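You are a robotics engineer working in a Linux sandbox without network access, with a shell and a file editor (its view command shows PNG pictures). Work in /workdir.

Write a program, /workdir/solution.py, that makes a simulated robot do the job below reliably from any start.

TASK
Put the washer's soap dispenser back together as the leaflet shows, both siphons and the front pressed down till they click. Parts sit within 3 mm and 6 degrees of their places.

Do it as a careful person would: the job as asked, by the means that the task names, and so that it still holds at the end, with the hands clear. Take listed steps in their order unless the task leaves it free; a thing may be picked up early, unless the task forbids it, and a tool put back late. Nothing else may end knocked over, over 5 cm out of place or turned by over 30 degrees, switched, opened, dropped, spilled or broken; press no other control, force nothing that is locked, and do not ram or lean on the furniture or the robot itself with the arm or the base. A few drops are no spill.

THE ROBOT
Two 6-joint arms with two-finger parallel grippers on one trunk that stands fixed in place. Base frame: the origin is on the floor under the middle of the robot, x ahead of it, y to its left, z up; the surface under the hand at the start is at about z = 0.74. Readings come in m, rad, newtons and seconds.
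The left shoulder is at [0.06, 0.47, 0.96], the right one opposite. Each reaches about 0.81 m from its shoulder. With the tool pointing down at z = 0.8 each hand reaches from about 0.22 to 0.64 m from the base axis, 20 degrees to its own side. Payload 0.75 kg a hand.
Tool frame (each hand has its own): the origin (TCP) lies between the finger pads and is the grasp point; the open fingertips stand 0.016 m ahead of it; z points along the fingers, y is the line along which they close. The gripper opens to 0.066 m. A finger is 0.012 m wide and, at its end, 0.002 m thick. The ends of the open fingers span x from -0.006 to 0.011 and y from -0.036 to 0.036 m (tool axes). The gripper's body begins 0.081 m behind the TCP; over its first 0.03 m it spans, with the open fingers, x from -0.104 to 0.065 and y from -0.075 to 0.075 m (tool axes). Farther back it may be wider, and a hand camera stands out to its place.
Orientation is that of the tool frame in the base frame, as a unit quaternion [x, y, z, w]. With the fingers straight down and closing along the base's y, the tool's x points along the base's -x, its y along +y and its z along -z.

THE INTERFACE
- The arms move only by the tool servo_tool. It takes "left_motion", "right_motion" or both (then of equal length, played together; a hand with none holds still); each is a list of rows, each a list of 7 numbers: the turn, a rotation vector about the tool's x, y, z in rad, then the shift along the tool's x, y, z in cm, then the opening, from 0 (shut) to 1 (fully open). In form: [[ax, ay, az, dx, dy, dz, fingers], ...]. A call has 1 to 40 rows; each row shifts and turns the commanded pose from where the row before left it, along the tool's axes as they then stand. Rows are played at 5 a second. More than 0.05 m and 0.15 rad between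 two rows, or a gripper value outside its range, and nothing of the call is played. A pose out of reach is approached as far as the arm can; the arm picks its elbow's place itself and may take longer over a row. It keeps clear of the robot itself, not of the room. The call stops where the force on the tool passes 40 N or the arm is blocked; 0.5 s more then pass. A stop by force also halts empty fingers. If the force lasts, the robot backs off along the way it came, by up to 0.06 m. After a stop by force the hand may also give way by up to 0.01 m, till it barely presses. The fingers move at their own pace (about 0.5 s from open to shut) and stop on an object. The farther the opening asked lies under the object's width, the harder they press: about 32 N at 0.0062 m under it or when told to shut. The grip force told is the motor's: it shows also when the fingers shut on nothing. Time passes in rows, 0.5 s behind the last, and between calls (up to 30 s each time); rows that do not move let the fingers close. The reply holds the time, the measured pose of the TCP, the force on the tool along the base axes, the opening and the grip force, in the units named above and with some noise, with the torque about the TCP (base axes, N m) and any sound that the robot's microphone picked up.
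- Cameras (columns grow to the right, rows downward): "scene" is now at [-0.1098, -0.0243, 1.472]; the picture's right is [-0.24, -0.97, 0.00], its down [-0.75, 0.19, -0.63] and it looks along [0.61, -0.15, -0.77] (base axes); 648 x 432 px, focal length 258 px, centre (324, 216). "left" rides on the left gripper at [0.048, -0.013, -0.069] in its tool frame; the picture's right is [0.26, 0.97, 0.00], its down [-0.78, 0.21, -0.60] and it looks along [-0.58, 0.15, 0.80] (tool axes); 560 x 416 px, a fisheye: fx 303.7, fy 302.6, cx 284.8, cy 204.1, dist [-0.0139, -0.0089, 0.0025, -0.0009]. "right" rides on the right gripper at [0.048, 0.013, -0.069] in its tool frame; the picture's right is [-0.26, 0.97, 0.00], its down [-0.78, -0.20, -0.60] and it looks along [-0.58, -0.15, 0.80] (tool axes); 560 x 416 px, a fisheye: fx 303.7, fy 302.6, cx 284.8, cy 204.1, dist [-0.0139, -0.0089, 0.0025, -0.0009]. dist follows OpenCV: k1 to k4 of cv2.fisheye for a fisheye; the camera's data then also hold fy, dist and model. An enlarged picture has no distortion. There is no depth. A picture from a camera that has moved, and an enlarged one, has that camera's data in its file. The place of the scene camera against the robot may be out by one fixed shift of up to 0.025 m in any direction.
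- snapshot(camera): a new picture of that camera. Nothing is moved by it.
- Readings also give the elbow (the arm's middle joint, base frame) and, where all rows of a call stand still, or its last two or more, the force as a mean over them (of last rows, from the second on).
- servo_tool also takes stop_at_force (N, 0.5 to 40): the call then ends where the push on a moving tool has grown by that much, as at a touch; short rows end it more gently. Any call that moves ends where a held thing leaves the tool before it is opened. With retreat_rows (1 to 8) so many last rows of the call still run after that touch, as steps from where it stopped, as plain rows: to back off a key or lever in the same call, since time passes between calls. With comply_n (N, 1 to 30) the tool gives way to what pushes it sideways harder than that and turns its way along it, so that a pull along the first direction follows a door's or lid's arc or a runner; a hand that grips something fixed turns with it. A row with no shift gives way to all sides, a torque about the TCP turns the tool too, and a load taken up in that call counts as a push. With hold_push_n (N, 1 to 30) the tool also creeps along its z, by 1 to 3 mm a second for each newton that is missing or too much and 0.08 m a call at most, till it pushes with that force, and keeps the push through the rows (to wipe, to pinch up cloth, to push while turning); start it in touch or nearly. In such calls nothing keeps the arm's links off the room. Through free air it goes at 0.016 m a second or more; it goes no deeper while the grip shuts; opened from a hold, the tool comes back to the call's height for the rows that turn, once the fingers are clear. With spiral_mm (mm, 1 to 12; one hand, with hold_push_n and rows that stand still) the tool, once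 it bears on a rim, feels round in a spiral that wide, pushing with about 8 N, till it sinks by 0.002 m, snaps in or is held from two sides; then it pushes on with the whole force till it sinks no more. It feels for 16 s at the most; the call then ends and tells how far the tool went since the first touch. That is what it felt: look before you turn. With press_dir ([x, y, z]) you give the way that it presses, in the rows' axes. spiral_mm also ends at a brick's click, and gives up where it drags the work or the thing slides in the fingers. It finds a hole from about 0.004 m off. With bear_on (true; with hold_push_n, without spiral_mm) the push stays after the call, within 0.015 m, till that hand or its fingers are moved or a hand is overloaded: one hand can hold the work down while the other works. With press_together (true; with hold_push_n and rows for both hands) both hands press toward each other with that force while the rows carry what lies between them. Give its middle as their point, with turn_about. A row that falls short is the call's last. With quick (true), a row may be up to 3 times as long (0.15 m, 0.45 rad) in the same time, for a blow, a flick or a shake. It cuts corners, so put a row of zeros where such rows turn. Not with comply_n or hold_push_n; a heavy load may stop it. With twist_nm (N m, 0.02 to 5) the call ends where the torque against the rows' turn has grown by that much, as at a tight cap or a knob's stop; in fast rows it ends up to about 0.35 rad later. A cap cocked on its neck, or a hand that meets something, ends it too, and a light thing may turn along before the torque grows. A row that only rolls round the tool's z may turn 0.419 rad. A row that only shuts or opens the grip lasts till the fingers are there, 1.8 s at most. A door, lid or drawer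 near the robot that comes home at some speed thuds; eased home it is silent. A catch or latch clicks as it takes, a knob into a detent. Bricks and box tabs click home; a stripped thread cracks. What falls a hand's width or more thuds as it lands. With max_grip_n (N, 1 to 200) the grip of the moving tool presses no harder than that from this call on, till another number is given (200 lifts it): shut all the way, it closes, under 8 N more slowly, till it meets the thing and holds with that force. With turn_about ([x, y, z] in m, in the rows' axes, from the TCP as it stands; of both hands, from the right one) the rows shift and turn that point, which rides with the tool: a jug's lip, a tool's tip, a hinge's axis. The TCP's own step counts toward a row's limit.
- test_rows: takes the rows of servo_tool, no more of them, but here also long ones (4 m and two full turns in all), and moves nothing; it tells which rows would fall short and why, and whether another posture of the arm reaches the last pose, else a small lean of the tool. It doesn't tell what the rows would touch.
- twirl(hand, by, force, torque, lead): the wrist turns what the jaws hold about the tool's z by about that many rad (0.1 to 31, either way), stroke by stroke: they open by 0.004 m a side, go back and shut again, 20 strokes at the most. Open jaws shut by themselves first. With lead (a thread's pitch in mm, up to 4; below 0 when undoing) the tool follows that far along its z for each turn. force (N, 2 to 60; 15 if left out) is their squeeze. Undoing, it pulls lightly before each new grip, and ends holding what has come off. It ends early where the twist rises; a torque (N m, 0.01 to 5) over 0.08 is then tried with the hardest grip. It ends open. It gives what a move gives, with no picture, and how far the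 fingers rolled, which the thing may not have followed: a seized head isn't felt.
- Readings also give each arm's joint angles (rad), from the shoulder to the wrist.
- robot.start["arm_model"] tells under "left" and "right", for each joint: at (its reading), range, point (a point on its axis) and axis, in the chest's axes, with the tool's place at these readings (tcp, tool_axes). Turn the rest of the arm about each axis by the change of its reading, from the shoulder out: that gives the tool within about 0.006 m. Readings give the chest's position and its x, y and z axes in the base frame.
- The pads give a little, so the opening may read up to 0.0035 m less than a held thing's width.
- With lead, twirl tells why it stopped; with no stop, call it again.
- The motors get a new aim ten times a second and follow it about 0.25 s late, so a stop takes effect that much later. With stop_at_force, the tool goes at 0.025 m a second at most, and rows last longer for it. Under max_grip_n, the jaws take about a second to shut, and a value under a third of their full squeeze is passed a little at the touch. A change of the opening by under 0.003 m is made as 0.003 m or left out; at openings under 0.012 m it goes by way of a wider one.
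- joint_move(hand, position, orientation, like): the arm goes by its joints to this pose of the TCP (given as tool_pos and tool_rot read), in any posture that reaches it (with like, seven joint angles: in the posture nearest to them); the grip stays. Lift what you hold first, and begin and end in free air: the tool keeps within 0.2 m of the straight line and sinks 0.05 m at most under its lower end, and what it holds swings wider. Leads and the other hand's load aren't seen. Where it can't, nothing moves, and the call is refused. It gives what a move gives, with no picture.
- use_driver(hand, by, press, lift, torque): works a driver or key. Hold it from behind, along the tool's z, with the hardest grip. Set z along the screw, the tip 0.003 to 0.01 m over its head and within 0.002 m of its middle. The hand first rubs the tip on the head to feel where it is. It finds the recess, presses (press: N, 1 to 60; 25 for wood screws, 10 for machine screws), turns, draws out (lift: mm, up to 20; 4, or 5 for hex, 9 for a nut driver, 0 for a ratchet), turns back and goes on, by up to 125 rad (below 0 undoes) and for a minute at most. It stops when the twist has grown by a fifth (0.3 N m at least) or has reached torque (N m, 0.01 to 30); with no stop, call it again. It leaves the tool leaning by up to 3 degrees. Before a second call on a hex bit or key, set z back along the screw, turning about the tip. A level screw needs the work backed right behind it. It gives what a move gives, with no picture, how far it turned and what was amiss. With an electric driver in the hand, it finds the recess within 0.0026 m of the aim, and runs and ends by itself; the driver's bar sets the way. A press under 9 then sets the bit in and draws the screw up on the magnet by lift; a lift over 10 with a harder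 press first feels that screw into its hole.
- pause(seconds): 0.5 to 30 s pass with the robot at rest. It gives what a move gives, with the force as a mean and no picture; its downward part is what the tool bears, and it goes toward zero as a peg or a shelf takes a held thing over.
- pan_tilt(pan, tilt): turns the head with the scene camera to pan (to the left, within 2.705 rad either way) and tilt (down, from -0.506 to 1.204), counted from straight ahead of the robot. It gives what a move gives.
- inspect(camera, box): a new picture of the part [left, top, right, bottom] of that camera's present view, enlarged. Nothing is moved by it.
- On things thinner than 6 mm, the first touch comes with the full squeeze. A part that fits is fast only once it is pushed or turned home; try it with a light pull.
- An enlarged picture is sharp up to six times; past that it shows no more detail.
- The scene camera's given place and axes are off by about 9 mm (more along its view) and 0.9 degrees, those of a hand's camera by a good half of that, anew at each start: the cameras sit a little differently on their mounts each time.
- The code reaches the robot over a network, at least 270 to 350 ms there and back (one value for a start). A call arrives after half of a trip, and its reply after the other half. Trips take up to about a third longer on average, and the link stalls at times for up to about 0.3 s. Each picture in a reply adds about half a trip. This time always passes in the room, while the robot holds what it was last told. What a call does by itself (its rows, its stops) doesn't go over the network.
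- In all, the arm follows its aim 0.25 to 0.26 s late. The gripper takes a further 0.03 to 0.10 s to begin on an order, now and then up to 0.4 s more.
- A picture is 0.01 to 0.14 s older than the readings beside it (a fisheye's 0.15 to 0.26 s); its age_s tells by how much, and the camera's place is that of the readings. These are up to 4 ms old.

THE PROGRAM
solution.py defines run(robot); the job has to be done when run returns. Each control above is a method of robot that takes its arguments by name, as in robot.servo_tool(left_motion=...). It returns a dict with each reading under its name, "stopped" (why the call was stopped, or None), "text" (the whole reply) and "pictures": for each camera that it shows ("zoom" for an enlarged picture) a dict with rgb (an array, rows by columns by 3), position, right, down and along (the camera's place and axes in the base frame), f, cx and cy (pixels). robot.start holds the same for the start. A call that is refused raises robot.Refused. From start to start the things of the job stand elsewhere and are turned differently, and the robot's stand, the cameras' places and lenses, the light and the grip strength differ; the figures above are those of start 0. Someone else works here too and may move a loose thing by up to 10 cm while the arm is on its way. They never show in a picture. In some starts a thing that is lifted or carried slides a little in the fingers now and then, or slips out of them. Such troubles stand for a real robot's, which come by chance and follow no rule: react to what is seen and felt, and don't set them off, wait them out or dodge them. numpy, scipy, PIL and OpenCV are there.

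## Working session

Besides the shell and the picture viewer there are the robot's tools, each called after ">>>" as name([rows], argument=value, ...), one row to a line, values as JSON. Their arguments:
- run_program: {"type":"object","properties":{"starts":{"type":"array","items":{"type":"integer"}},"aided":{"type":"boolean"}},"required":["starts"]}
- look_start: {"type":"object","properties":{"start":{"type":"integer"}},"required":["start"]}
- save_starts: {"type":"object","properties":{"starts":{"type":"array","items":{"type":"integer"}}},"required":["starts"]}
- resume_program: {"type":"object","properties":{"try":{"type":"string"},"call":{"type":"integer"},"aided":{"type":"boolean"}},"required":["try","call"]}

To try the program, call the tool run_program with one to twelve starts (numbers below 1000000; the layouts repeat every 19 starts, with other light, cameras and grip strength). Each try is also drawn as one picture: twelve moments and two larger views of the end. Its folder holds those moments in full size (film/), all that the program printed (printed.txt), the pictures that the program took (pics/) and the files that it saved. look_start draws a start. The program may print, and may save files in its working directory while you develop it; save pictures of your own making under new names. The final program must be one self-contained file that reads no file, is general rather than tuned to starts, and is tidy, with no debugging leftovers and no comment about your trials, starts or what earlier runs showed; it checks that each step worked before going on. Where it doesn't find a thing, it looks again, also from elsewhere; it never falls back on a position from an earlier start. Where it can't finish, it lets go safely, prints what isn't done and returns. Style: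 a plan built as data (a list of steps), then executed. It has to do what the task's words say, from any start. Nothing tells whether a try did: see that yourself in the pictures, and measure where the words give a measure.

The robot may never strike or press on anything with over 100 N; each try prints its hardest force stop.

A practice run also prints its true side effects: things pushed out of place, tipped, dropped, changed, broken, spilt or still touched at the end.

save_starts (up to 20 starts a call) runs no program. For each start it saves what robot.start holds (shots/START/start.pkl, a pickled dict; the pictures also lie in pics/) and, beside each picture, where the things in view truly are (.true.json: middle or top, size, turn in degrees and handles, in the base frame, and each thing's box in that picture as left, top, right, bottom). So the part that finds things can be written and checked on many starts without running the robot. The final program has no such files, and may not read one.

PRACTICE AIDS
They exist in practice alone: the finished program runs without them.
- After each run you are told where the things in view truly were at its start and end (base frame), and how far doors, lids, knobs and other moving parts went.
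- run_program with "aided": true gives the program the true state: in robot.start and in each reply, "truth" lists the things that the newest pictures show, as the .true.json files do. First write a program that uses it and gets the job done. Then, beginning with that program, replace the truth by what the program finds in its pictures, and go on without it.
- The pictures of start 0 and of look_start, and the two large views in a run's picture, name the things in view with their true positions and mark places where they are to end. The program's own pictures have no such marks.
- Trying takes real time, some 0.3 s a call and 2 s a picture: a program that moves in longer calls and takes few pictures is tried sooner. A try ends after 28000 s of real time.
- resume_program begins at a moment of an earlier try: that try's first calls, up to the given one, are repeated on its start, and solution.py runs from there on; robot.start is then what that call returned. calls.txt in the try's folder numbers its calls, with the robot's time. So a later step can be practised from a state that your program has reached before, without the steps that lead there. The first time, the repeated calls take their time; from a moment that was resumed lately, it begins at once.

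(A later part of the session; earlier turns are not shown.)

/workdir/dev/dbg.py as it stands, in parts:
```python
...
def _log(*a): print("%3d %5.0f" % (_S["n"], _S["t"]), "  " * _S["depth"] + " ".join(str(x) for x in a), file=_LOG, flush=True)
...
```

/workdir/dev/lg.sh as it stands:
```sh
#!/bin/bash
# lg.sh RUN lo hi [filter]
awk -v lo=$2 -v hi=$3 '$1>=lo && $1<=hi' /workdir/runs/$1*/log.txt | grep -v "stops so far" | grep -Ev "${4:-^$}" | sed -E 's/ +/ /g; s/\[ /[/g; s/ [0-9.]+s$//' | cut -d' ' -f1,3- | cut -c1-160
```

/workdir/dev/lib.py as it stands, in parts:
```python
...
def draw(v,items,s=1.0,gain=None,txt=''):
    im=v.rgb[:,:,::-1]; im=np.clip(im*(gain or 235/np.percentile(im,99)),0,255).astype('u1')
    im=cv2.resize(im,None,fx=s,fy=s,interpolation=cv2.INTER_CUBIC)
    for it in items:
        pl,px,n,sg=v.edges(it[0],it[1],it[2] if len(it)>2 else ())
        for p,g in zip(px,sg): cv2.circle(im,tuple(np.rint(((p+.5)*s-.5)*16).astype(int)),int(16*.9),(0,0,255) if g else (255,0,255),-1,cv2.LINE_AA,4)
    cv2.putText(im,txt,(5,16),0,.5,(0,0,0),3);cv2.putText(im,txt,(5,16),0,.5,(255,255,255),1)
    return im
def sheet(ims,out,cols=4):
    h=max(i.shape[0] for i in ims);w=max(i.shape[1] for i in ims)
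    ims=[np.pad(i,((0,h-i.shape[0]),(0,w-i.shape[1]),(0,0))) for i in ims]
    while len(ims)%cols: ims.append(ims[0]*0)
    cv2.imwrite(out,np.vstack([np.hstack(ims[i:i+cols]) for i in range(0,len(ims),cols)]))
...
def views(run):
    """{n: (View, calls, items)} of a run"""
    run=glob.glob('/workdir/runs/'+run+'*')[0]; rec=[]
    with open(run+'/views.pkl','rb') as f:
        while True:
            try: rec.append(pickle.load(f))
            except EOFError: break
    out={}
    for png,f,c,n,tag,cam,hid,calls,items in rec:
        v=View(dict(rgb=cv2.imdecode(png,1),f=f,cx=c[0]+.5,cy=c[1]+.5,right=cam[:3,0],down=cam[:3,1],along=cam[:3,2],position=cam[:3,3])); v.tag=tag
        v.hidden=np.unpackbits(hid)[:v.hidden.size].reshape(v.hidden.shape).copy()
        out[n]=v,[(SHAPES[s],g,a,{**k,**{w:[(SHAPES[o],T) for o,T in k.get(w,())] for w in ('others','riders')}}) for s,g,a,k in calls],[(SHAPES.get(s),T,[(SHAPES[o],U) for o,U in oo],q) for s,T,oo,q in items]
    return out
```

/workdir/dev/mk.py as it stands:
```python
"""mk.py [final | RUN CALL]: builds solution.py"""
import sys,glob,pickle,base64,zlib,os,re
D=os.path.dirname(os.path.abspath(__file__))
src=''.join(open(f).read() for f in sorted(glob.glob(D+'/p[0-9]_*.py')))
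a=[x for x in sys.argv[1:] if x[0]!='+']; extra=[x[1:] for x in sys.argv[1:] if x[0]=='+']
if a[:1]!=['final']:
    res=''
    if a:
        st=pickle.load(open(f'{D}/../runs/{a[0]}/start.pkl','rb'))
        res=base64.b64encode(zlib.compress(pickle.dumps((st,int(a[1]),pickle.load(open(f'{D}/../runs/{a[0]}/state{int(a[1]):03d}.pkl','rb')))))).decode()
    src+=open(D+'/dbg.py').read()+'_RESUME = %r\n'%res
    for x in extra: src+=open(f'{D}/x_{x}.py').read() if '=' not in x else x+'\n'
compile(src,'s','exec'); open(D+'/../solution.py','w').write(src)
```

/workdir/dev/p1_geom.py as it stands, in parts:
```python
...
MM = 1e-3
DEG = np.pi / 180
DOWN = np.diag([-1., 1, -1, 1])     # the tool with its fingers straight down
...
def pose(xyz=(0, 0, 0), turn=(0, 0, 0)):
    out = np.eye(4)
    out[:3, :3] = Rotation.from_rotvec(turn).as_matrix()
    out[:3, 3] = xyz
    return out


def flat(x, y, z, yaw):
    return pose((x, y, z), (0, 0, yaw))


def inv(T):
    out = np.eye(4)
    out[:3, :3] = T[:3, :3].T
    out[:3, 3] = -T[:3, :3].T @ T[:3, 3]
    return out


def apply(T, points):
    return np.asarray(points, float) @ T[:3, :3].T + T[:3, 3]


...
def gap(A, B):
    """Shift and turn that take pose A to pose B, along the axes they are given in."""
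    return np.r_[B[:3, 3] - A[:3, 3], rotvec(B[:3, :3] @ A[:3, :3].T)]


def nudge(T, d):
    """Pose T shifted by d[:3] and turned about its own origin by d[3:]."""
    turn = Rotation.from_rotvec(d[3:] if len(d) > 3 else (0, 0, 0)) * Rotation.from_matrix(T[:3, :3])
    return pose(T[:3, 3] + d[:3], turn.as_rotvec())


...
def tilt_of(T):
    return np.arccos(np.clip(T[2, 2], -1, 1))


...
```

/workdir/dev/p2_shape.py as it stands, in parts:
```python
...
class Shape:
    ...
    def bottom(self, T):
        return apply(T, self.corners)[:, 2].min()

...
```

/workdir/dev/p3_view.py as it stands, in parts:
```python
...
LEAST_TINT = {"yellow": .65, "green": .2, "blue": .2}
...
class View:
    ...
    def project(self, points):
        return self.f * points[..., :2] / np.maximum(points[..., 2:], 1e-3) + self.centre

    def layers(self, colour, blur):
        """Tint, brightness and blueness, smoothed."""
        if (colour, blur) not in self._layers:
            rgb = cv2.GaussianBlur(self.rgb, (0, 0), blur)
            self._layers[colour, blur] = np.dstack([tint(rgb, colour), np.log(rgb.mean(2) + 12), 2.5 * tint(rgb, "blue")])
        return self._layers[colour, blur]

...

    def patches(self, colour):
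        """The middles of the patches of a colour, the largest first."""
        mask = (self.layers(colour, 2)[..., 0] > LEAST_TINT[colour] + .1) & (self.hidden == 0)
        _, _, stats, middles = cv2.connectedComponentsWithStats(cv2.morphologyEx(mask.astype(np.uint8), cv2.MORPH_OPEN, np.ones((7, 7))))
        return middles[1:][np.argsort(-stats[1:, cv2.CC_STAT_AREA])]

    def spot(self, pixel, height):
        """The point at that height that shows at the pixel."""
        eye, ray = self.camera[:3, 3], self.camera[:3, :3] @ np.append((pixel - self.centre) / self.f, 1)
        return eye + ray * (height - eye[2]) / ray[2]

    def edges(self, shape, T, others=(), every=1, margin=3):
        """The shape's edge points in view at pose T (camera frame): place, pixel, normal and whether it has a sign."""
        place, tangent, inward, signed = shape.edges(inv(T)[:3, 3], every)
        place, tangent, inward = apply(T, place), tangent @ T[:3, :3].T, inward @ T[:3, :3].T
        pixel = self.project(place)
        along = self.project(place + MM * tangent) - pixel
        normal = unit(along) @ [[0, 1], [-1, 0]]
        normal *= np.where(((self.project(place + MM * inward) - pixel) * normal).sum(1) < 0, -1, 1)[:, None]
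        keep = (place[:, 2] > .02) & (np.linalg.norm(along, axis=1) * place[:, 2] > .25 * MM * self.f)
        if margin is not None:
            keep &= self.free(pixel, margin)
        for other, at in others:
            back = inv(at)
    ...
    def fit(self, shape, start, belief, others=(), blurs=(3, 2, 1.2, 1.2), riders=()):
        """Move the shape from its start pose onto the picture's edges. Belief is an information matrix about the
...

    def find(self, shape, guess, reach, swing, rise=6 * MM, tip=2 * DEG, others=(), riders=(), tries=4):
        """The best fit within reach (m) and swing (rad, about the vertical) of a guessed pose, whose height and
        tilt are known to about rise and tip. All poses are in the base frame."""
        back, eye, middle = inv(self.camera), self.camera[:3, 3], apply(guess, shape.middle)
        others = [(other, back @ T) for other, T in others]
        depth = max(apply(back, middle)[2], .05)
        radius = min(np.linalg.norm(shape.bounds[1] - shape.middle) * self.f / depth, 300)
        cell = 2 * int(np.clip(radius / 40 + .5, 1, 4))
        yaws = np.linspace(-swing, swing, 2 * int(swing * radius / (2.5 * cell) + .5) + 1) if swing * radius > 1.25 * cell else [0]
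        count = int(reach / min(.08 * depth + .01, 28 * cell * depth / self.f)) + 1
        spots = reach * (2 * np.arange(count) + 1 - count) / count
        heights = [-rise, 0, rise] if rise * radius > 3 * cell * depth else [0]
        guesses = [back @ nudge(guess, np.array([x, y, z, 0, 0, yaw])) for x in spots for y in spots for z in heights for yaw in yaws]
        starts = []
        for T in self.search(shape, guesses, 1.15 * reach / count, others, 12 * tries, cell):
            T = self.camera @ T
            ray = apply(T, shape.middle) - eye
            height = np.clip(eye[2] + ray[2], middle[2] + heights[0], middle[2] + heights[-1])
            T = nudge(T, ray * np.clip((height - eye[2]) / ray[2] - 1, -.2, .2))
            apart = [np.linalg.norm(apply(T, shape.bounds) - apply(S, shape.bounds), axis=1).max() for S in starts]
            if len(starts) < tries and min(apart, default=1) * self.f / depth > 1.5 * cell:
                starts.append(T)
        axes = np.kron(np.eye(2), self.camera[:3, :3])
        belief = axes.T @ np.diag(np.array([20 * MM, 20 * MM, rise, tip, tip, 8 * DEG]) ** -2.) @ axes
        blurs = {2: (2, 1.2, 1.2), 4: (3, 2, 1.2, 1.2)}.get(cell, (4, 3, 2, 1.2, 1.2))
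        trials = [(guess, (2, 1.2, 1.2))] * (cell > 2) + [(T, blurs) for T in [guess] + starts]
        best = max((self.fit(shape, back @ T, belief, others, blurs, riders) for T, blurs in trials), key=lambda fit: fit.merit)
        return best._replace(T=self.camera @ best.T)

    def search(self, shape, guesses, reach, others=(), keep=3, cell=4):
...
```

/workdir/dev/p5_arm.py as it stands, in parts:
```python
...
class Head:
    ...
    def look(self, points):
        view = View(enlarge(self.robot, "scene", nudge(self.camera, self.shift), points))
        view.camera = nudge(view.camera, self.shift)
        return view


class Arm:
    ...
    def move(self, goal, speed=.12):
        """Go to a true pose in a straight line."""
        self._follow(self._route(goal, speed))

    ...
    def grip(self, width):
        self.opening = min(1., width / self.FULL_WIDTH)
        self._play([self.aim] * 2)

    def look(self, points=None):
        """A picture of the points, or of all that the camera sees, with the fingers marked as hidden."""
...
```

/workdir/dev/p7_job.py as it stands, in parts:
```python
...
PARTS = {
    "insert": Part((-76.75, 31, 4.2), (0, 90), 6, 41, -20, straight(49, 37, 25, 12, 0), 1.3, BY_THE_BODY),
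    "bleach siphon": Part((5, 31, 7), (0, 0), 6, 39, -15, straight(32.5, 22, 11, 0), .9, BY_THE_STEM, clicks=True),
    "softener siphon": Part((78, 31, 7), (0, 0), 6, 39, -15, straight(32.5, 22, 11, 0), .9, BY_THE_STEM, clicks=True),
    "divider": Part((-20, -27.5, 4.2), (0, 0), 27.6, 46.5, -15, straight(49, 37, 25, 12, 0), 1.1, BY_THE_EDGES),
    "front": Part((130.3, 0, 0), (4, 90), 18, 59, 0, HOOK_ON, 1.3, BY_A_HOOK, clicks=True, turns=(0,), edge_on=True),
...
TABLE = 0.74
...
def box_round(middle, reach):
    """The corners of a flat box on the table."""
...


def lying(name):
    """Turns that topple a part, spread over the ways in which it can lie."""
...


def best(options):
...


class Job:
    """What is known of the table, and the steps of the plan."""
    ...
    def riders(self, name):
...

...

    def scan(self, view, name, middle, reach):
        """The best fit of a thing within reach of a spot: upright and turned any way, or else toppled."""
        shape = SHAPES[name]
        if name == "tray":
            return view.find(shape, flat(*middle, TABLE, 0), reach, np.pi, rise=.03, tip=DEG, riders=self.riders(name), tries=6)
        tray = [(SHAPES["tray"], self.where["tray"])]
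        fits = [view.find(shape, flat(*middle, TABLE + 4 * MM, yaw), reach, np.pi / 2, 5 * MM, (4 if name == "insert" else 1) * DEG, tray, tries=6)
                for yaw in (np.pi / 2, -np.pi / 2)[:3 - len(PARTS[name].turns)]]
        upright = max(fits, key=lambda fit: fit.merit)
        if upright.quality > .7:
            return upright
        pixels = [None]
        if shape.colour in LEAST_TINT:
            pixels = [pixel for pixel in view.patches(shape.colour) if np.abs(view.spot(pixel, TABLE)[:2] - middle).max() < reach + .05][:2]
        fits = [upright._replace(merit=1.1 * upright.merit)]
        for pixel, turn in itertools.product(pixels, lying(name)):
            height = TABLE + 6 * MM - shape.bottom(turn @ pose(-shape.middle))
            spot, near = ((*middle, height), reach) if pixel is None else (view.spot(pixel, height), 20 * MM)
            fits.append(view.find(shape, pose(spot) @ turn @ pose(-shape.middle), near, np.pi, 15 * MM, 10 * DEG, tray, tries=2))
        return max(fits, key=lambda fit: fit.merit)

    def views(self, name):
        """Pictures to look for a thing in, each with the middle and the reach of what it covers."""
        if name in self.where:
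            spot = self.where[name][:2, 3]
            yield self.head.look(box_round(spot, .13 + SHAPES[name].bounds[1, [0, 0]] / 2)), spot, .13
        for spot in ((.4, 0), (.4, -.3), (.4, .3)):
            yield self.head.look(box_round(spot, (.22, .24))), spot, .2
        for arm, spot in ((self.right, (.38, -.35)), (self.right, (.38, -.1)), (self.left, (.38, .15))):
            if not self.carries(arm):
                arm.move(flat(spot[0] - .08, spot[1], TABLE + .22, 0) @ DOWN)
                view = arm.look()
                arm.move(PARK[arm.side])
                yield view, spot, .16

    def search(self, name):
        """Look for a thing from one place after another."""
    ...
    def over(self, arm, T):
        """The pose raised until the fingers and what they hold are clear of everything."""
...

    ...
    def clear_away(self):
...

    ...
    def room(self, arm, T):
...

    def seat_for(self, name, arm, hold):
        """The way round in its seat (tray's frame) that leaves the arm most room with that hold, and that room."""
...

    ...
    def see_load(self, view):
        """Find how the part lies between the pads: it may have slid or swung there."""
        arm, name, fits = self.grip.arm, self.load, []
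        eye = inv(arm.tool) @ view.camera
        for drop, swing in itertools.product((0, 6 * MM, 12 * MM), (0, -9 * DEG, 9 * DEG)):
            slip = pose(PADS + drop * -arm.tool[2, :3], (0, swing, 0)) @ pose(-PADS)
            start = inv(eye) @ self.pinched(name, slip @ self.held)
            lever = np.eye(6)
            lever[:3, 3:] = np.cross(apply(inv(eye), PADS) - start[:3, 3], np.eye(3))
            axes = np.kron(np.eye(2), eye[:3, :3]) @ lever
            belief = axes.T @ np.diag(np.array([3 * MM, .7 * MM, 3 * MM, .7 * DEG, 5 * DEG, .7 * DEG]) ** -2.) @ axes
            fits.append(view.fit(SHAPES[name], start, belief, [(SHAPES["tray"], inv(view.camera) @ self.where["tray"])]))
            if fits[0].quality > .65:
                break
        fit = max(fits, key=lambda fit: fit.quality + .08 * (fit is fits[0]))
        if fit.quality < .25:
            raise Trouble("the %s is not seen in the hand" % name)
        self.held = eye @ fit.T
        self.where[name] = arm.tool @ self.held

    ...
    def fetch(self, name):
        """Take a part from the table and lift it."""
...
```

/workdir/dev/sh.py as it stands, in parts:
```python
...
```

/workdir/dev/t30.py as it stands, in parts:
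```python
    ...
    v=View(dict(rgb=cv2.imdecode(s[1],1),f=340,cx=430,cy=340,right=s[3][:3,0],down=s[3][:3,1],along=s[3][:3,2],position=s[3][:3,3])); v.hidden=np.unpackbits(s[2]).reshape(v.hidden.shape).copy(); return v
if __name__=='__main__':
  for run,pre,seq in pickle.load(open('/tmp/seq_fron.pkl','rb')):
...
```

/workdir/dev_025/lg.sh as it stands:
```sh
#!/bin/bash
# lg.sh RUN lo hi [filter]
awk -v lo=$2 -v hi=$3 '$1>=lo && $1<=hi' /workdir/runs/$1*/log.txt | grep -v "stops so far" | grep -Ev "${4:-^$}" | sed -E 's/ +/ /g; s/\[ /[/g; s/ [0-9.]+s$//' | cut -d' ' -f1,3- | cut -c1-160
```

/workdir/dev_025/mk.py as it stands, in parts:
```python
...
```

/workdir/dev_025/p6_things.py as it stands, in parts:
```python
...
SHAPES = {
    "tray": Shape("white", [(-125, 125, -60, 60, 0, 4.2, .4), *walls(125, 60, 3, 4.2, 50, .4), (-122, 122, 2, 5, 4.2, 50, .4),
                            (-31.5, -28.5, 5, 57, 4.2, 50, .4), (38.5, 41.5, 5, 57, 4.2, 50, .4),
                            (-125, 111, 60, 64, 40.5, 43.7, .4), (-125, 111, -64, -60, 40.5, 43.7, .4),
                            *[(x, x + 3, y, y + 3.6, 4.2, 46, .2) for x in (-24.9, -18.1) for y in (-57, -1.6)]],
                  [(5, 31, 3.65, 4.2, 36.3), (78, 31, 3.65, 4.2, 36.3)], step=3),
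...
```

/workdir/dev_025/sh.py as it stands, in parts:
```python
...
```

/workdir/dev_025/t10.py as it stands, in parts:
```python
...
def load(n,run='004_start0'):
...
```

>>> resume_program(try="027_start15", call=192)

```text
start 15: the program ran to its end; ended at 631 s after 46 calls; force stops 0; side effects: none; picture: runs/029_start15/film.png
truly, at the start (base frame, m): soap dispenser middle [0.364, 0.156, 0.765], turned 102.0 degrees; soap divider middle [0.345, -0.298, 0.778], turned -90.0 degrees; prewash insert middle [0.345, -0.118, 0.778], turned -90.0 degrees; bleach siphon middle [0.315, -0.229, 0.774], turned 150.0 degrees; softener siphon middle [0.389, -0.225, 0.774], turned -90.0 degrees; dispenser front middle [0.345, -0.372, 0.786], turned -90.0 degrees; draining board middle [0.345, -0.24, 0.752], turned -90.0 degrees; network plug middle [0.466, -0.438, 0.746], turned 90.0 degrees; bottom letter boxes door middle [0.447, -0.606, 1.07], turned to 0.0 degrees (shut 0.0, open 105.0); network plug middle [0.466, -0.482, 0.746], turned 90.0 degrees
truly, at the end (base frame, m): soap dispenser middle [0.37, 0.016, 0.765], turned -180.0 degrees; soap divider middle [0.39, 0.044, 0.776], turned 0.0 degrees; prewash insert middle [0.447, -0.014, 0.776], turned -179.0 degrees; bleach siphon middle [0.365, -0.015, 0.775], turned 1.0 degrees; softener siphon middle [0.292, -0.015, 0.775], turned 1.0 degrees; dispenser front middle [0.239, 0.016, 0.78], turned -179.0 degrees; bottom letter boxes door middle [0.447, -0.606, 1.07], turned to 0.0 degrees (shut 0.0, open 105.0); network plug middle [0.466, -0.438, 0.746], turned 90.0 degrees; network plug middle [0.466, -0.482, 0.746], turned 90.0 degrees; third letter boxes door middle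 [0.447, -0.606, 1.21], turned to 0.0 degrees (shut 0.0, open 105.0); draining board middle [0.345, -0.24, 0.752], turned -90.0 degrees; power plug middle [0.468, -0.538, 0.745], turned 90.0 degrees; teal t-shirt middle [0.53, 0.533, 0.781], its own corners (two of the hem, then the upper outer ends) [[0.594, 0.533, 0.746], [0.533, 0.53, 0.746], [0.495, 0.627, 0.746], [0.58, 0.452, 0.746]], the middle of its top edge [0.455, 0.562, 0.751], 18% lying open; blue network lead middle [0.598, -0.46, 0.743]; power plug middle [0.468, -0.582, 0.745], turned 90.0 degrees; black power lead middle [0.598, -0.56, 0.742]
truly, parts that move: bottom letter boxes door turns from 0 (shut) to 105 (open) degrees: 0 at the start, 0 to 0 on the way, 0 at the end; third letter boxes door turns from 0 (shut) to 105 (open) degrees: 0 at the start, 0 to 0 on the way, 0 at the end
The dispenser is put together.
```

```bash
cd /workdir; dev/lg.sh 029_start15 208 260 "_bear"; ls runs/029_start15/v*.jpg | tail -4; python3 dev/sh.py 029_start15 214-240 3 560
```

```text
208 grip 66.0 -> 66.0
210 move (362.0 170.2 902.2) yaw -138.5 tilt 38.0 bend 1.66 miss [1. 1.3 -1. ] mm [0.1 0.3 0.5] deg
212 settle x2 bend 1.23 miss [-0.3 -0.6 -1.9] mm [-0.2 -0.1 0.1] deg
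213 find tray q0.75 m12.0 (367.9 19.2 735.7) yaw -178.5 tilt 0.8 d [1.9 -1.1 -1.5] mm [0.8 0. 0. ] deg
214 find tray q0.65 m15.0 (371.5 17.2 738.5) yaw -179.8 tilt 1.0 d [3.6 -1.9 2.7] mm [0.2 0. -1.4] deg
214 fit front q0.76 first 0.21 d [2. 0.5 15.7] mm [-0.2 1.1 -0.7] deg
214 see_both off seat [6.6 -3.3 48.6] mm [-0.1 0.3 0.9] deg pads [4.2 1.5 81.7] mm 
215 settle x1 bend 1.23 miss [-0.1 -0.1 -0.2] mm [0.1 0.2 0. ] deg
216 find tray q0.76 m12.2 (367.6 19.8 735.9) yaw -178.5 tilt 1.1 d [-0.3 0.7 0.2] mm [0.3 0. 0. ] deg
217 find tray q0.65 m14.9 (371.1 17.2 738.8) yaw -179.9 tilt 1.0 d [3.5 -2.6 2.8] mm [-0.1 -0. -1.4] deg
217 fit front q0.74 first 0.74 d [0. 0.2 -0. ] mm [-0.1 0.3 -0.1] deg
217 see_both off seat [5. 0. 52.6] mm [-0.1 -0.1 0.1] deg pads [4.2 1.1 81.7] mm 
217 line_up 7 calls
218 shift [-0. 0.3 -13.6] short [0.3 0.3 0.4] F [-0.3 -0.2 1.9]
219 shift [6. 0.4 -12. ] short [2.8 0.9 1.1] F [-1.3 -1.2 0.6]
220 shift [0.5 0.2 -9. ] short [1.7 0.1 0.3] F [0.1 -0.6 1.9]
221 shift [0.6 -2.5 -0.5] short [2.3 -0.6 0.9] F [3.6 12. -2.7]
222 shift [0.4 5. -0.4] short [1.3 0.8 -0.1] F [-4.4 -11.2 -0.2]
223 shift [0.1 -2.5 -1. ] short [1.8 0.2 1.8] F [3.5 11.2 -3.8]
224 shift [-0. 0.2 -8. ] short [1.5 1.2 1.1] F [-2.5 -2.7 2. ]
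225 shift [-0. 0.2 -8. ] short [0.8 0.4 -1.1] F [-1. 0.3 2.5]
231 > heard: snap
233 press clicked True after 8
234 grip 32.3 -> 32.3
235 move (235.7 8.3 864.0) yaw -89.2 tilt 0.5 bend 1.23 miss [-0.5 -0.1 0.8] mm [-0.2 0.1 0. ] deg
237 move (420.0 330.0 1020.0) yaw 0.0 tilt 0.0 bend 1.59 miss [-0.3 -0.4 -1.5] mm [-0.6 0.4 -0. ] deg
238 move (420.0 -380.0 1020.0) yaw 0.0 tilt 0.0 bend 1.66 miss [-5.4 3.6 -1.1] mm [1.3 0.4 0.3] deg
runs/029_start15/v213.jpg
runs/029_start15/v214.jpg
runs/029_start15/v216.jpg
runs/029_start15/v217.jpg
```

View /tmp/a.jpg

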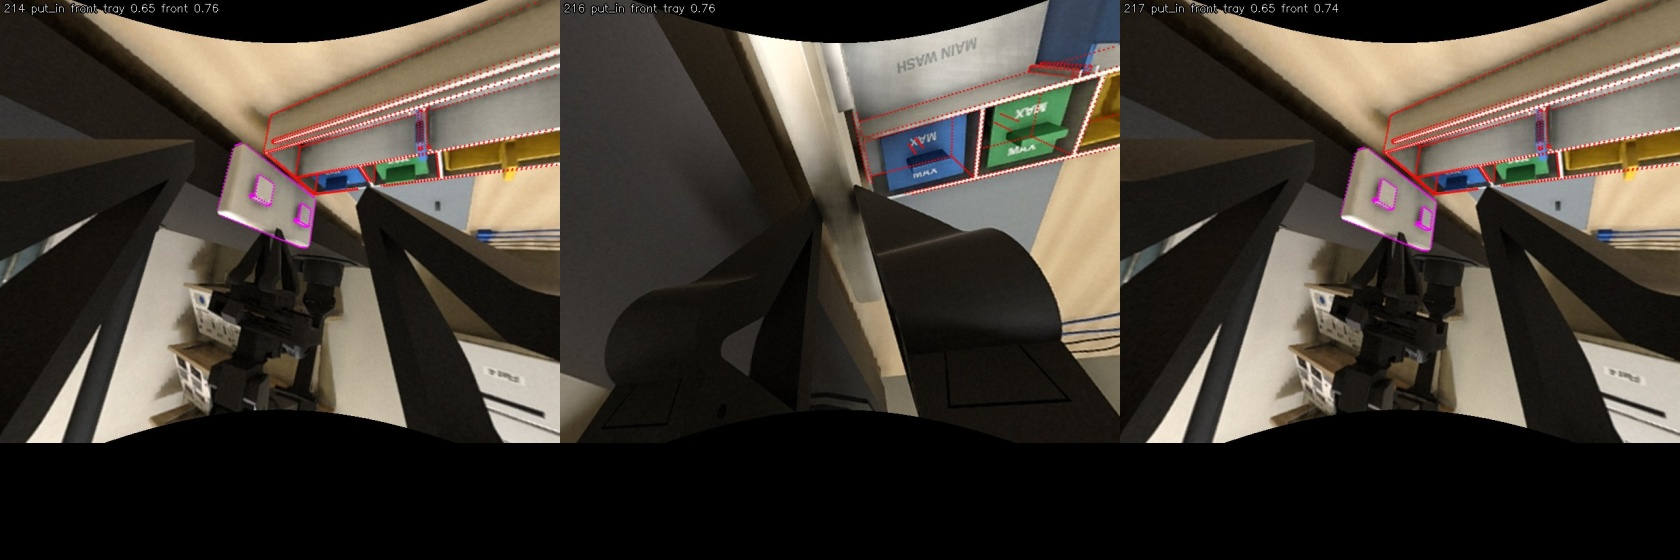

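```bash
cd /workdir/dev; sed -i 's/itertools.product((0, 6 \* MM, 12 \* MM), (0, -9 \* DEG, 9 \* DEG))/itertools.product(np.arange(0, 19, 6) * MM, (0, -9 * DEG, 9 * DEG))/' p7_job.py
cat > x_collect.py <<'E'
_TRUE = {"insert": "prewash insert", "divider": "soap divider", "front": "dispenser front"}
def _collect(self, name):
    rng = np.random.default_rng(int(abs(self.where["tray"][1, 3]) * 1e7) + len(name))
    self.clear_away()
    try:
        self.search(name); self.fetch(name)
        arm = self.grip.arm
        goal = self.over(arm, self.where["tray"] @ self.seat_for(name, arm, inv(self.held))[1] @ inv(self.held))
        d = gap(arm.tool, goal) * rng.uniform(.1, 1.0)
        arm.move(nudge(arm.tool, d))
        try: arm.move(nudge(arm.tool, np.r_[0, 0, .01, rng.uniform(-.4, .4, 2), 0]))
        except Trouble: pass
        arm.grip(.04); self.load = None
    except Trouble as e:
        _log("skip", e); self.load = None; return
    self.clear_away()
    truth = self.left.robot.snapshot(camera="scene")["truth"]
    truth = truth["things"] if isinstance(truth, dict) else truth
    it = [t for t in truth if t["name"] == _TRUE.get(name, name)]
    if not it: return print(name, "gone")
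    c = np.array(it[0]["centre"]); print(name, c, it[0]["yaw"], it[0]["tilt"])
    _S["tag"] = "data " + name
    self.head.look(box_round(c[:2] + rng.uniform(-.04, .04, 2), .13 + SHAPES[name].bounds[1, [0, 0]] / 2)); n0 = _S["n"]
    for arm, yaw in itertools.product((self.right, self.left), (0, -.8, .8)):
        T = flat(*c[:2], .90, yaw) @ DOWN @ pose((-.005, 0, 0))
        if arm.room(T) > .1:
            arm.grip(.066); arm.move(T); arm.look(); break
    with open("data.pkl", "ab") as f: _pk.dump((name, it[0], n0, _S["n"], self.where, self.head.shift), f)
Job.put_in = _collect
E
python3 mk.py +collect
```

```text
(no output)
```

>>> run_program(starts=[1,2,6,9,11], aided=true)

```text
start 1: the program ran to its end; ended at 422 s after 164 calls; force stops 0; side effects: none; picture: runs/030_start1/film.png
truly, at the start (base frame, m): soap dispenser middle [0.395, 0.146, 0.765], turned 0.0 degrees; soap divider middle [0.356, -0.314, 0.778], turned -93.0 degrees; prewash insert middle [0.42, -0.095, 0.778], turned 134.0 degrees; bleach siphon middle [0.331, -0.256, 0.774], turned 141.0 degrees; softener siphon middle [0.404, -0.243, 0.774], turned -93.0 degrees; dispenser front middle [0.353, -0.388, 0.786], turned -93.0 degrees; draining board middle [0.359, -0.256, 0.752], turned -93.0 degrees; network plug middle [0.516, -0.488, 0.746], turned 90.0 degrees
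truly, at the end (base frame, m): soap dispenser middle [0.373, 0.026, 0.765], turned 180.0 degrees; soap divider middle [0.358, -0.068, 0.748], turned 99.0 degrees; prewash insert middle [0.56, -0.108, 0.772], turned -32.0 degrees; bleach siphon middle [0.326, -0.28, 0.769], turned -109.0 degrees; softener siphon middle [0.316, -0.136, 0.768], turned -154.0 degrees; dispenser front middle [0.251, -0.383, 0.763], turned 25.0 degrees; bottom letter boxes door middle [0.497, -0.656, 1.07], turned to 0.0 degrees (shut 0.0, open 105.0); network plug middle [0.516, -0.488, 0.746], turned 90.0 degrees; draining board middle [0.361, -0.255, 0.752], turned -93.0 degrees; network plug middle [0.516, -0.532, 0.746], turned 90.0 degrees; teal t-shirt middle [0.579, 0.483, 0.781], its own corners (two of the hem, then the upper outer ends) [[0.644, 0.483, 0.746], [0.583, 0.481, 0.746], [0.545, 0.577, 0.746], [0.63, 0.402, 0.746]], the middle of its top edge [0.504, 0.512, 0.751], 18% lying open; third letter boxes door middle [0.497, -0.656, 1.21], turned to 0.0 degrees (shut 0.0, open 105.0); power plug middle [0.518, -0.588, 0.745], turned 90.0 degrees; blue network lead middle [0.648, -0.51, 0.743]; power plug middle [0.518, -0.632, 0.745], turned 90.0 degrees; washing tub middle [0.665, 0.49, 0.777], turned 0.0 degrees
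truly, parts that move: bottom letter boxes door turns from 0 (shut) to 105 (open) degrees: 0 at the start, 0 to 0 on the way, 0 at the end; third letter boxes door turns from 0 (shut) to 105 (open) degrees: 0 at the start, 0 to 0 on the way, 0 at the end
insert [ 0.6 -0.1  0.8] -32.0 0
bleach siphon [ 0.3 -0.3  0.8] -110.0 138
softener siphon [ 0.3 -0.1  0.8] -154.0 55
divider [ 0.4 -0.1  0.7] 99.0 87
front [ 0.3 -0.4  0.8] 25.0 90
The dispenser is put together.

start 2: the program ran to its end; ended at 494 s after 176 calls; force stops 0; side effects: none; picture: runs/030_start2/film.png
truly, at the start (base frame, m): soap dispenser middle [0.378, 0.171, 0.765], turned -103.0 degrees; soap divider middle [0.366, -0.328, 0.778], turned -100.0 degrees; prewash insert middle [0.314, -0.148, 0.778], turned -109.0 degrees; bleach siphon middle [0.335, -0.249, 0.774], turned -100.0 degrees; softener siphon middle [0.422, -0.263, 0.774], turned -100.0 degrees; dispenser front middle [0.353, -0.401, 0.786], turned -100.0 degrees; draining board middle [0.376, -0.271, 0.752], turned -100.0 degrees
truly, at the end (base frame, m): soap dispenser middle [0.376, 0.023, 0.765], turned -180.0 degrees; soap divider middle [0.533, -0.083, 0.743], turned 91.0 degrees; prewash insert middle [0.458, -0.068, 0.775], turned -176.0 degrees; bleach siphon middle [0.36, -0.007, 0.775], turned -10.0 degrees; softener siphon middle [0.299, -0.111, 0.766], turned -153.0 degrees; dispenser front middle [0.389, -0.337, 0.767], turned -56.0 degrees; bottom letter boxes door middle [0.497, -0.656, 1.07], turned to 0.0 degrees (shut 0.0, open 105.0); draining board middle [0.374, -0.269, 0.752], turned -99.0 degrees; network plug middle [0.516, -0.488, 0.746], turned 90.0 degrees; network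 plug middle [0.516, -0.532, 0.746], turned 90.0 degrees; teal t-shirt middle [0.58, 0.483, 0.781], its own corners (two of the hem, then the upper outer ends) [[0.644, 0.483, 0.746], [0.583, 0.48, 0.746], [0.545, 0.577, 0.746], [0.63, 0.402, 0.746]], the middle of its top edge [0.505, 0.512, 0.751], 18% lying open; third letter boxes door middle [0.497, -0.656, 1.21], turned to 0.0 degrees (shut 0.0, open 105.0); power plug middle [0.518, -0.588, 0.745], turned 90.0 degrees; blue network lead middle [0.648, -0.51, 0.743]; power plug middle [0.518, -0.632, 0.745], turned 90.0 degrees; washing tub middle [0.665, 0.49, 0.777], turned 0.0 degrees
truly, parts that move: bottom letter boxes door turns from 0 (shut) to 105 (open) degrees: 0 at the start, 0 to 0 on the way, 0 at the end; third letter boxes door turns from 0 (shut) to 105 (open) degrees: 0 at the start, 0 to 0 on the way, 0 at the end
insert [ 0.5 -0.1  0.8] -175.0 6
bleach siphon [ 0.4 -0.   0.8] -10.0 54
softener siphon [ 0.3 -0.1  0.8] -153.0 150
divider [ 0.5 -0.1  0.7] 91.0 88
front [ 0.4 -0.3  0.8] -56.0 77
The dispenser is put together.

start 6: the program ran to its end; ended at 374 s after 149 calls; force stops 0; side effects: none; picture: runs/030_start6/film.png
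truly, at the start (base frame, m): soap dispenser middle [0.428, 0.089, 0.765], turned -145.0 degrees; soap divider middle [0.439, -0.399, 0.778], turned -89.0 degrees; prewash insert middle [0.477, -0.149, 0.777], turned -79.0 degrees; bleach siphon middle [0.394, -0.327, 0.774], turned -89.0 degrees; softener siphon middle [0.482, -0.326, 0.774], turned -89.0 degrees; dispenser front middle [0.44, -0.474, 0.786], turned -89.0 degrees; draining board middle [0.438, -0.341, 0.752], turned -89.0 degrees; network plug middle [0.566, -0.538, 0.746], turned 90.0 degrees; bottom letter boxes door middle [0.547, -0.706, 1.07], turned to 0.0 degrees (shut 0.0, open 105.0); network plug middle [0.566, -0.582, 0.746], turned 90.0 degrees; dispenser leaflet middle [0.786, -0.173, 0.873], turned -77.0 degrees; third letter boxes door middle [0.547, -0.706, 1.21], turned to 0.0 degrees (shut 0.0, open 105.0)
truly, at the end (base frame, m): soap dispenser middle [0.367, 0.021, 0.765], turned -179.0 degrees; soap divider middle [0.574, -0.187, 0.743], turned -151.0 degrees; prewash insert middle [0.364, -0.094, 0.764], turned -80.0 degrees; bleach siphon middle [0.404, -0.172, 0.762], turned -111.0 degrees; softener siphon middle [0.439, -0.228, 0.768], turned -26.0 degrees; dispenser front middle [0.293, -0.238, 0.753], turned -135.0 degrees; draining board middle [0.438, -0.342, 0.752], turned -89.0 degrees; teal t-shirt middle [0.63, 0.433, 0.781], its own corners (two of the hem, then the upper outer ends) [[0.694, 0.433, 0.746], [0.633, 0.43, 0.746], [0.595, 0.527, 0.746], [0.68, 0.352, 0.746]], the middle of its top edge [0.555, 0.462, 0.751], 18% lying open; network plug middle [0.566, -0.538, 0.746], turned 90.0 degrees; bottom letter boxes door middle [0.547, -0.706, 1.07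], turned to 0.0 degrees (shut 0.0, open 105.0); network plug middle [0.566, -0.582, 0.746], turned 90.0 degrees; third letter boxes door middle [0.547, -0.706, 1.21], turned to 0.0 degrees (shut 0.0, open 105.0); power plug middle [0.568, -0.638, 0.745], turned 90.0 degrees; washing tub middle [0.715, 0.44, 0.777], turned 0.0 degrees; blue network lead middle [0.698, -0.56, 0.743]; power plug middle [0.568, -0.682, 0.745], turned 90.0 degrees
truly, parts that move: bottom letter boxes door turns from 0 (shut) to 105 (open) degrees: 0 at the start, 0 to 0 on the way, 0 at the end; third letter boxes door turns from 0 (shut) to 105 (open) degrees: 0 at the start, 0 to 0 on the way, 0 at the end
insert [ 0.4 -0.1  0.8] -81.0 87
bleach siphon [ 0.4 -0.2  0.8] -117.0 64
softener siphon [ 0.4 -0.2  0.8] -26.0 55
divider [ 0.6 -0.2  0.7] -151.0 88
front [ 0.3 -0.2  0.8] -135.0 90
The dispenser is put together.

start 9: the program ran to its end; ended at 350 s after 124 calls; force stops 0; side effects: none; picture: runs/030_start9/film.png
truly, at the start (base frame, m): soap dispenser middle [0.419, 0.119, 0.765], turned -95.0 degrees; soap divider middle [0.372, -0.326, 0.778], turned -89.0 degrees; prewash insert middle [0.4, -0.127, 0.778], turned 159.0 degrees; bleach siphon middle [0.327, -0.254, 0.774], turned -89.0 degrees; softener siphon middle [0.399, -0.243, 0.774], turned 117.0 degrees; dispenser front middle [0.374, -0.401, 0.786], turned -89.0 degrees; draining board middle [0.371, -0.268, 0.752], turned -89.0 degrees; network plug middle [0.516, -0.488, 0.746], turned 90.0 degrees; dispenser leaflet middle [0.726, 0.002, 0.873], turned -94.0 degrees
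truly, at the end (base frame, m): soap dispenser middle [0.375, 0.03, 0.765], turned -180.0 degrees; soap divider middle [0.587, -0.153, 0.743], turned -92.0 degrees; prewash insert middle [0.487, -0.102, 0.772], turned 98.0 degrees; bleach siphon middle [0.287, -0.079, 0.766], turned 88.0 degrees; softener siphon middle [0.396, -0.148, 0.765], turned 116.0 degrees; dispenser front middle [0.268, -0.242, 0.767], turned -22.0 degrees; bottom letter boxes door middle [0.497, -0.656, 1.07], turned to 0.0 degrees (shut 0.0, open 105.0); draining board middle [0.372, -0.268, 0.752], turned -89.0 degrees; network plug middle [0.516, -0.488, 0.746], turned 90.0 degrees; network plug middle [0.516, -0.532, 0.746], turned 90.0 degrees; teal t-shirt middle [0.579, 0.483, 0.781], its own corners (two of the hem, then the upper outer ends) [[0.644, 0.483, 0.746], [0.583, 0.481, 0.746], [0.545, 0.577, 0.746], [0.63, 0.402, 0.746]], the middle of its top edge [0.504, 0.512, 0.751], 18% lying open; third letter boxes door middle [0.497, -0.656, 1.21], turned to 0.0 degrees (shut 0.0, open 105.0); power plug middle [0.518, -0.588, 0.745], turned 90.0 degrees; blue network lead middle [0.648, -0.51, 0.743]; power plug middle [0.518, -0.632, 0.745], turned 90.0 degrees; washing tub middle [0.665, 0.49, 0.777], turned 0.0 degrees
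truly, parts that move: bottom letter boxes door turns from 0 (shut) to 105 (open) degrees: 0 at the start, 0 to 0 on the way, 0 at the end; third letter boxes door turns from 0 (shut) to 105 (open) degrees: 0 at the start, 0 to 0 on the way, 0 at the end
insert [ 0.5 -0.1  0.8] 98.0 0
bleach siphon [ 0.3 -0.1  0.8] 88.0 150
divider [ 0.6 -0.2  0.7] -92.0 88
front [ 0.3 -0.2  0.8] -22.0 90
The dispenser is put together.

start 11: the program ran to its end; ended at 446 s after 160 calls; force stops 0; side effects: none; picture: runs/030_start11/film.png
truly, at the start (base frame, m): soap dispenser middle [0.36, 0.191, 0.765], turned 114.0 degrees; soap divider middle [0.345, -0.298, 0.778], turned -90.0 degrees; prewash insert middle [0.327, -0.134, 0.778], turned -166.0 degrees; bleach siphon middle [0.301, -0.225, 0.774], turned -90.0 degrees; softener siphon middle [0.389, -0.225, 0.774], turned -90.0 degrees; dispenser front middle [0.345, -0.372, 0.786], turned -90.0 degrees; draining board middle [0.345, -0.24, 0.752], turned -90.0 degrees; network plug middle [0.466, -0.438, 0.746], turned 90.0 degrees; network plug middle [0.466, -0.482, 0.746], turned 90.0 degrees; bottom letter boxes door middle [0.447, -0.606, 1.07], turned to 0.0 degrees (shut 0.0, open 105.0); blue network lead middle [0.598, -0.46, 0.743]; power plug middle [0.468, -0.538, 0.745], turned 90.0 degrees
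truly, at the end (base frame, m): soap dispenser middle [0.377, 0.019, 0.765], turned 179.0 degrees; soap divider middle [0.39, 0.043, 0.763], turned 91.0 degrees; prewash insert middle [0.346, -0.076, 0.77], turned 167.0 degrees; bleach siphon middle [0.35, -0.137, 0.769], turned -117.0 degrees; softener siphon middle [0.309, -0.057, 0.803], turned -44.0 degrees; dispenser front middle [0.259, -0.197, 0.768], turned -25.0 degrees; bottom letter boxes door middle [0.447, -0.606, 1.07], turned to 0.0 degrees (shut 0.0, open 105.0); network plug middle [0.466, -0.438, 0.746], turned 90.0 degrees; network plug middle [0.466, -0.482, 0.746], turned 90.0 degrees; third letter boxes door middle [0.447, -0.606, 1.21], turned to 0.0 degrees (shut 0.0, open 105.0); draining board middle [0.345, -0.24, 0.752], turned -90.0 degrees; power plug middle [0.468, -0.538, 0.745], turned 90.0 degrees; teal t-shirt middle [0.53, 0.533, 0.781], its own corners (two of the hem, then the upper outer ends) [[0.594, 0.533, 0.746], [0.533, 0.53, 0.746], [0.495, 0.627, 0.746], [0.58, 0.452, 0.746]], the middle of its top edge [0.455, 0.562, 0.751], 18% lying open; blue network lead middle [0.598, -0.46, 0.743]; power plug middle [0.468, -0.582, 0.745], turned 90.0 degrees; black power lead middle [0.598, -0.56, 0.742]
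truly, parts that move: bottom letter boxes door turns from 0 (shut) to 105 (open) degrees: 0 at the start, 0 to 0 on the way, 0 at the end; third letter boxes door turns from 0 (shut) to 105 (open) degrees: 0 at the start, 0 to 0 on the way, 0 at the end
Trouble: the tray is not where it was
insert [ 0.3 -0.1  0.8] 166.0 87
bleach siphon [ 0.3 -0.2  0.8] -128.0 138
softener siphon [ 0.3 -0.1  0.8] -44.0 56
divider [0.4 0.  0.8] 91.0 108
front [ 0.3 -0.2  0.8] -25.0 90
The dispenser is put together.
```

```bash
cd /workdir/dev; python3 - <<'E'
s=open('p3_view.py').read()
old=s[s.index("    def patches(self, colour):"):s.index("    def spot(self")]
new='''    def patches(self, colour):
        """A number for each patch of a colour, pixel by pixel, and the patches' middles, the largest first."""
        if (colour, "patches") not in self._layers:
            mask = (self.layers(colour, 2)[..., 0] > LEAST_TINT[colour] + .1) & (self.hidden == 0)
            _, numbers, stats, middles = cv2.connectedComponentsWithStats(cv2.morphologyEx(mask.astype(np.uint8), cv2.MORPH_OPEN, np.ones((5, 5))))
            self._layers[colour, "patches"] = numbers, middles[1:][np.argsort(-stats[1:, cv2.CC_STAT_AREA])]
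        return self._layers[colour, "patches"]

    def silhouette(self, shape, T):
        mask = np.zeros_like(self.hidden)
        for box in self.project(apply(inv(self.camera) @ T, shape.corners)).reshape(-1, 8, 2):
            cv2.fillConvexPoly(mask, cv2.convexHull(np.rint(box).astype(np.int32)), 1)
        return (mask > 0) & (self.hidden == 0)

    def likeness(self, shape, fit):
        """A score that compares fits in quite different poses: a coloured thing has to fill its patch and no more."""
        if shape.colour not in LEAST_TINT:
            return fit.merit / 10
        numbers, inside = self.patches(shape.colour)[0], self.silhouette(shape, fit.T)
        patch = np.isin(numbers, numbers[inside]) & (numbers > 0)
        return (fit.quality + 2 * (inside & patch).sum() / max(1, (inside | patch).sum())) / 3

'''
s=s.replace(old,new)
s=s.replace("others=(), riders=(), tries=4):","others=(), riders=(), tries=4, any_pose=False):")
s=s.replace('''        best = max((self.fit(shape, back @ T, belief, others, blurs, riders) for T, blurs in trials), key=lambda fit: fit.merit)
        return best._replace(T=self.camera @ best.T)
''','''        fits = [self.fit(shape, back @ T, belief, others, blurs, riders) for T, blurs in trials]
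        fits = [fit._replace(T=self.camera @ fit.T) for fit in fits]
        return max((fit._replace(merit=self.likeness(shape, fit)) if any_pose else fit for fit in fits), key=lambda fit: fit.merit)
''')
open('p3_view.py','w').write(s)

s=open('p7_job.py').read()
old=s[s.index("    def scan(self"):s.index("    def views(self")]
new='''    def scan(self, view, name, middle, reach):
        """The best fit of a thing within reach of a spot: upright and turned any way, or else toppled."""
        shape = SHAPES[name]
        if name == "tray":
            return view.find(shape, flat(*middle, TABLE, 0), reach, np.pi, rise=.03, tip=DEG, riders=self.riders(name), tries=6)
        tray = [(SHAPES["tray"], self.where["tray"])]
        fits = [view.find(shape, flat(*middle, TABLE + 4 * MM, yaw), reach, np.pi / 2, 5 * MM, (4 if name == "insert" else 1) * DEG, tray,
                          tries=6, any_pose=True) for yaw in (np.pi / 2, -np.pi / 2)[:3 - len(PARTS[name].turns)]]
        pixels = [None]
        if shape.colour in LEAST_TINT:
            pixels = [pixel for pixel in view.patches(shape.colour)[1] if np.abs(view.spot(pixel, TABLE)[:2] - middle).max() < reach + .05][:2]
        for pixel, turn in itertools.product(pixels, lying(name)):
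            height = TABLE + 6 * MM - shape.bottom(turn @ pose(-shape.middle))
            spot, near = ((*middle, height), reach) if pixel is None else (view.spot(pixel, height), 20 * MM)
            fits.append(view.find(shape, pose(spot) @ turn @ pose(-shape.middle), near, np.pi, 15 * MM, 10 * DEG, tray, tries=2, any_pose=True))
        return sorted(fits, key=lambda fit: -fit.merit)

'''
s=s.replace(old,new)
open('p7_job.py','w').write(s)
E
cat > t32.py <<'E'
"""any-pose scan on the collected drops"""
from lib import *
import sys,time
def records(pat='030_*'):
    for r in sorted(glob.glob('/workdir/runs/'+pat)):
        V=views(r.split('/')[-1])
        with open(r+'/data.pkl','rb') as f:
            while True:
                try: name,tr,n0,n1,where,shift=pickle.load(f)
                except EOFError: break
                yield r.split('/')[-1],name,tr,V[n0][0],(V[n1][0] if n1>n0 else None),where
def crop(v,S,T,c,txt,size=260):
    cam=inv(v.camera); s=size/(.17*v.f/apply(cam,c)[2]); im=draw(v,[(S,cam@T)] if T is not None else [],s); px=(v.project(apply(cam,c))*s).astype(int); h=size//2
    im=np.ascontiguousarray(np.pad(im,((600,600),(600,600),(0,0)))[600+px[1]-h:600+px[1]+h,600+px[0]-h:600+px[0]+h])
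    cv2.putText(im,txt,(3,13),0,.42,(0,0,0),3);cv2.putText(im,txt,(3,13),0,.42,(255,255,255),1); return im
if __name__=='__main__':
  ims=[]
  for run,name,tr,head,hand,where in records():
    if sys.argv[1:] and name[:3] not in sys.argv[1]: continue
    job=object.__new__(Job); job.where=where; job.seated=[]; S=SHAPES[name]; c=np.array(tr['centre']); line='%s %s t%d z%.0f:'%(run[9:],name[:4],tr['tilt'],c[2]*1e3)
    for v,reach in ((head,.13),(hand,.05)):
        if v is None: ims.append(ims[-1]*0); continue
        t=time.time(); R=job.scan(v,name,c[:2]+[.01,-.01],reach); t=time.time()-t; F=R[0]
        line+=' | '+' '.join('%.2f(q%.0f t%.0f)'%(f.merit,f.quality*100,tilt_of(f.T)/DEG) for f in R[:2])+' d%s %.0fs'%(np.rint((apply(F.T,S.middle)-c)*1e3).astype(int),t)
        ims.append(crop(v,S,F.T,c,'%s %s t%d/%.0f'%(run[9:],name[:4],tr['tilt'],tilt_of(F.T)/DEG)))
    print(line,flush=True)
  sheet(ims,'/tmp/a.jpg',8 if len(ims)>24 else 6)
E
time timeout 570 python3 t32.py
```

```text
Traceback (most recent call last):
  File "/workdir/dev/t32.py", line 18, in <module>
    for run,name,tr,head,hand,where in records():
                                       ~~~~~~~^^
  File "/workdir/dev/t32.py", line 11, in records
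    yield r.split('/')[-1],name,tr,V[n0][0],(V[n1][0] if n1>n0 else None),where
                                   ~^^^^
KeyError: 50

real	0m1.622s
user	0m1.520s
sys	0m0.189s
```

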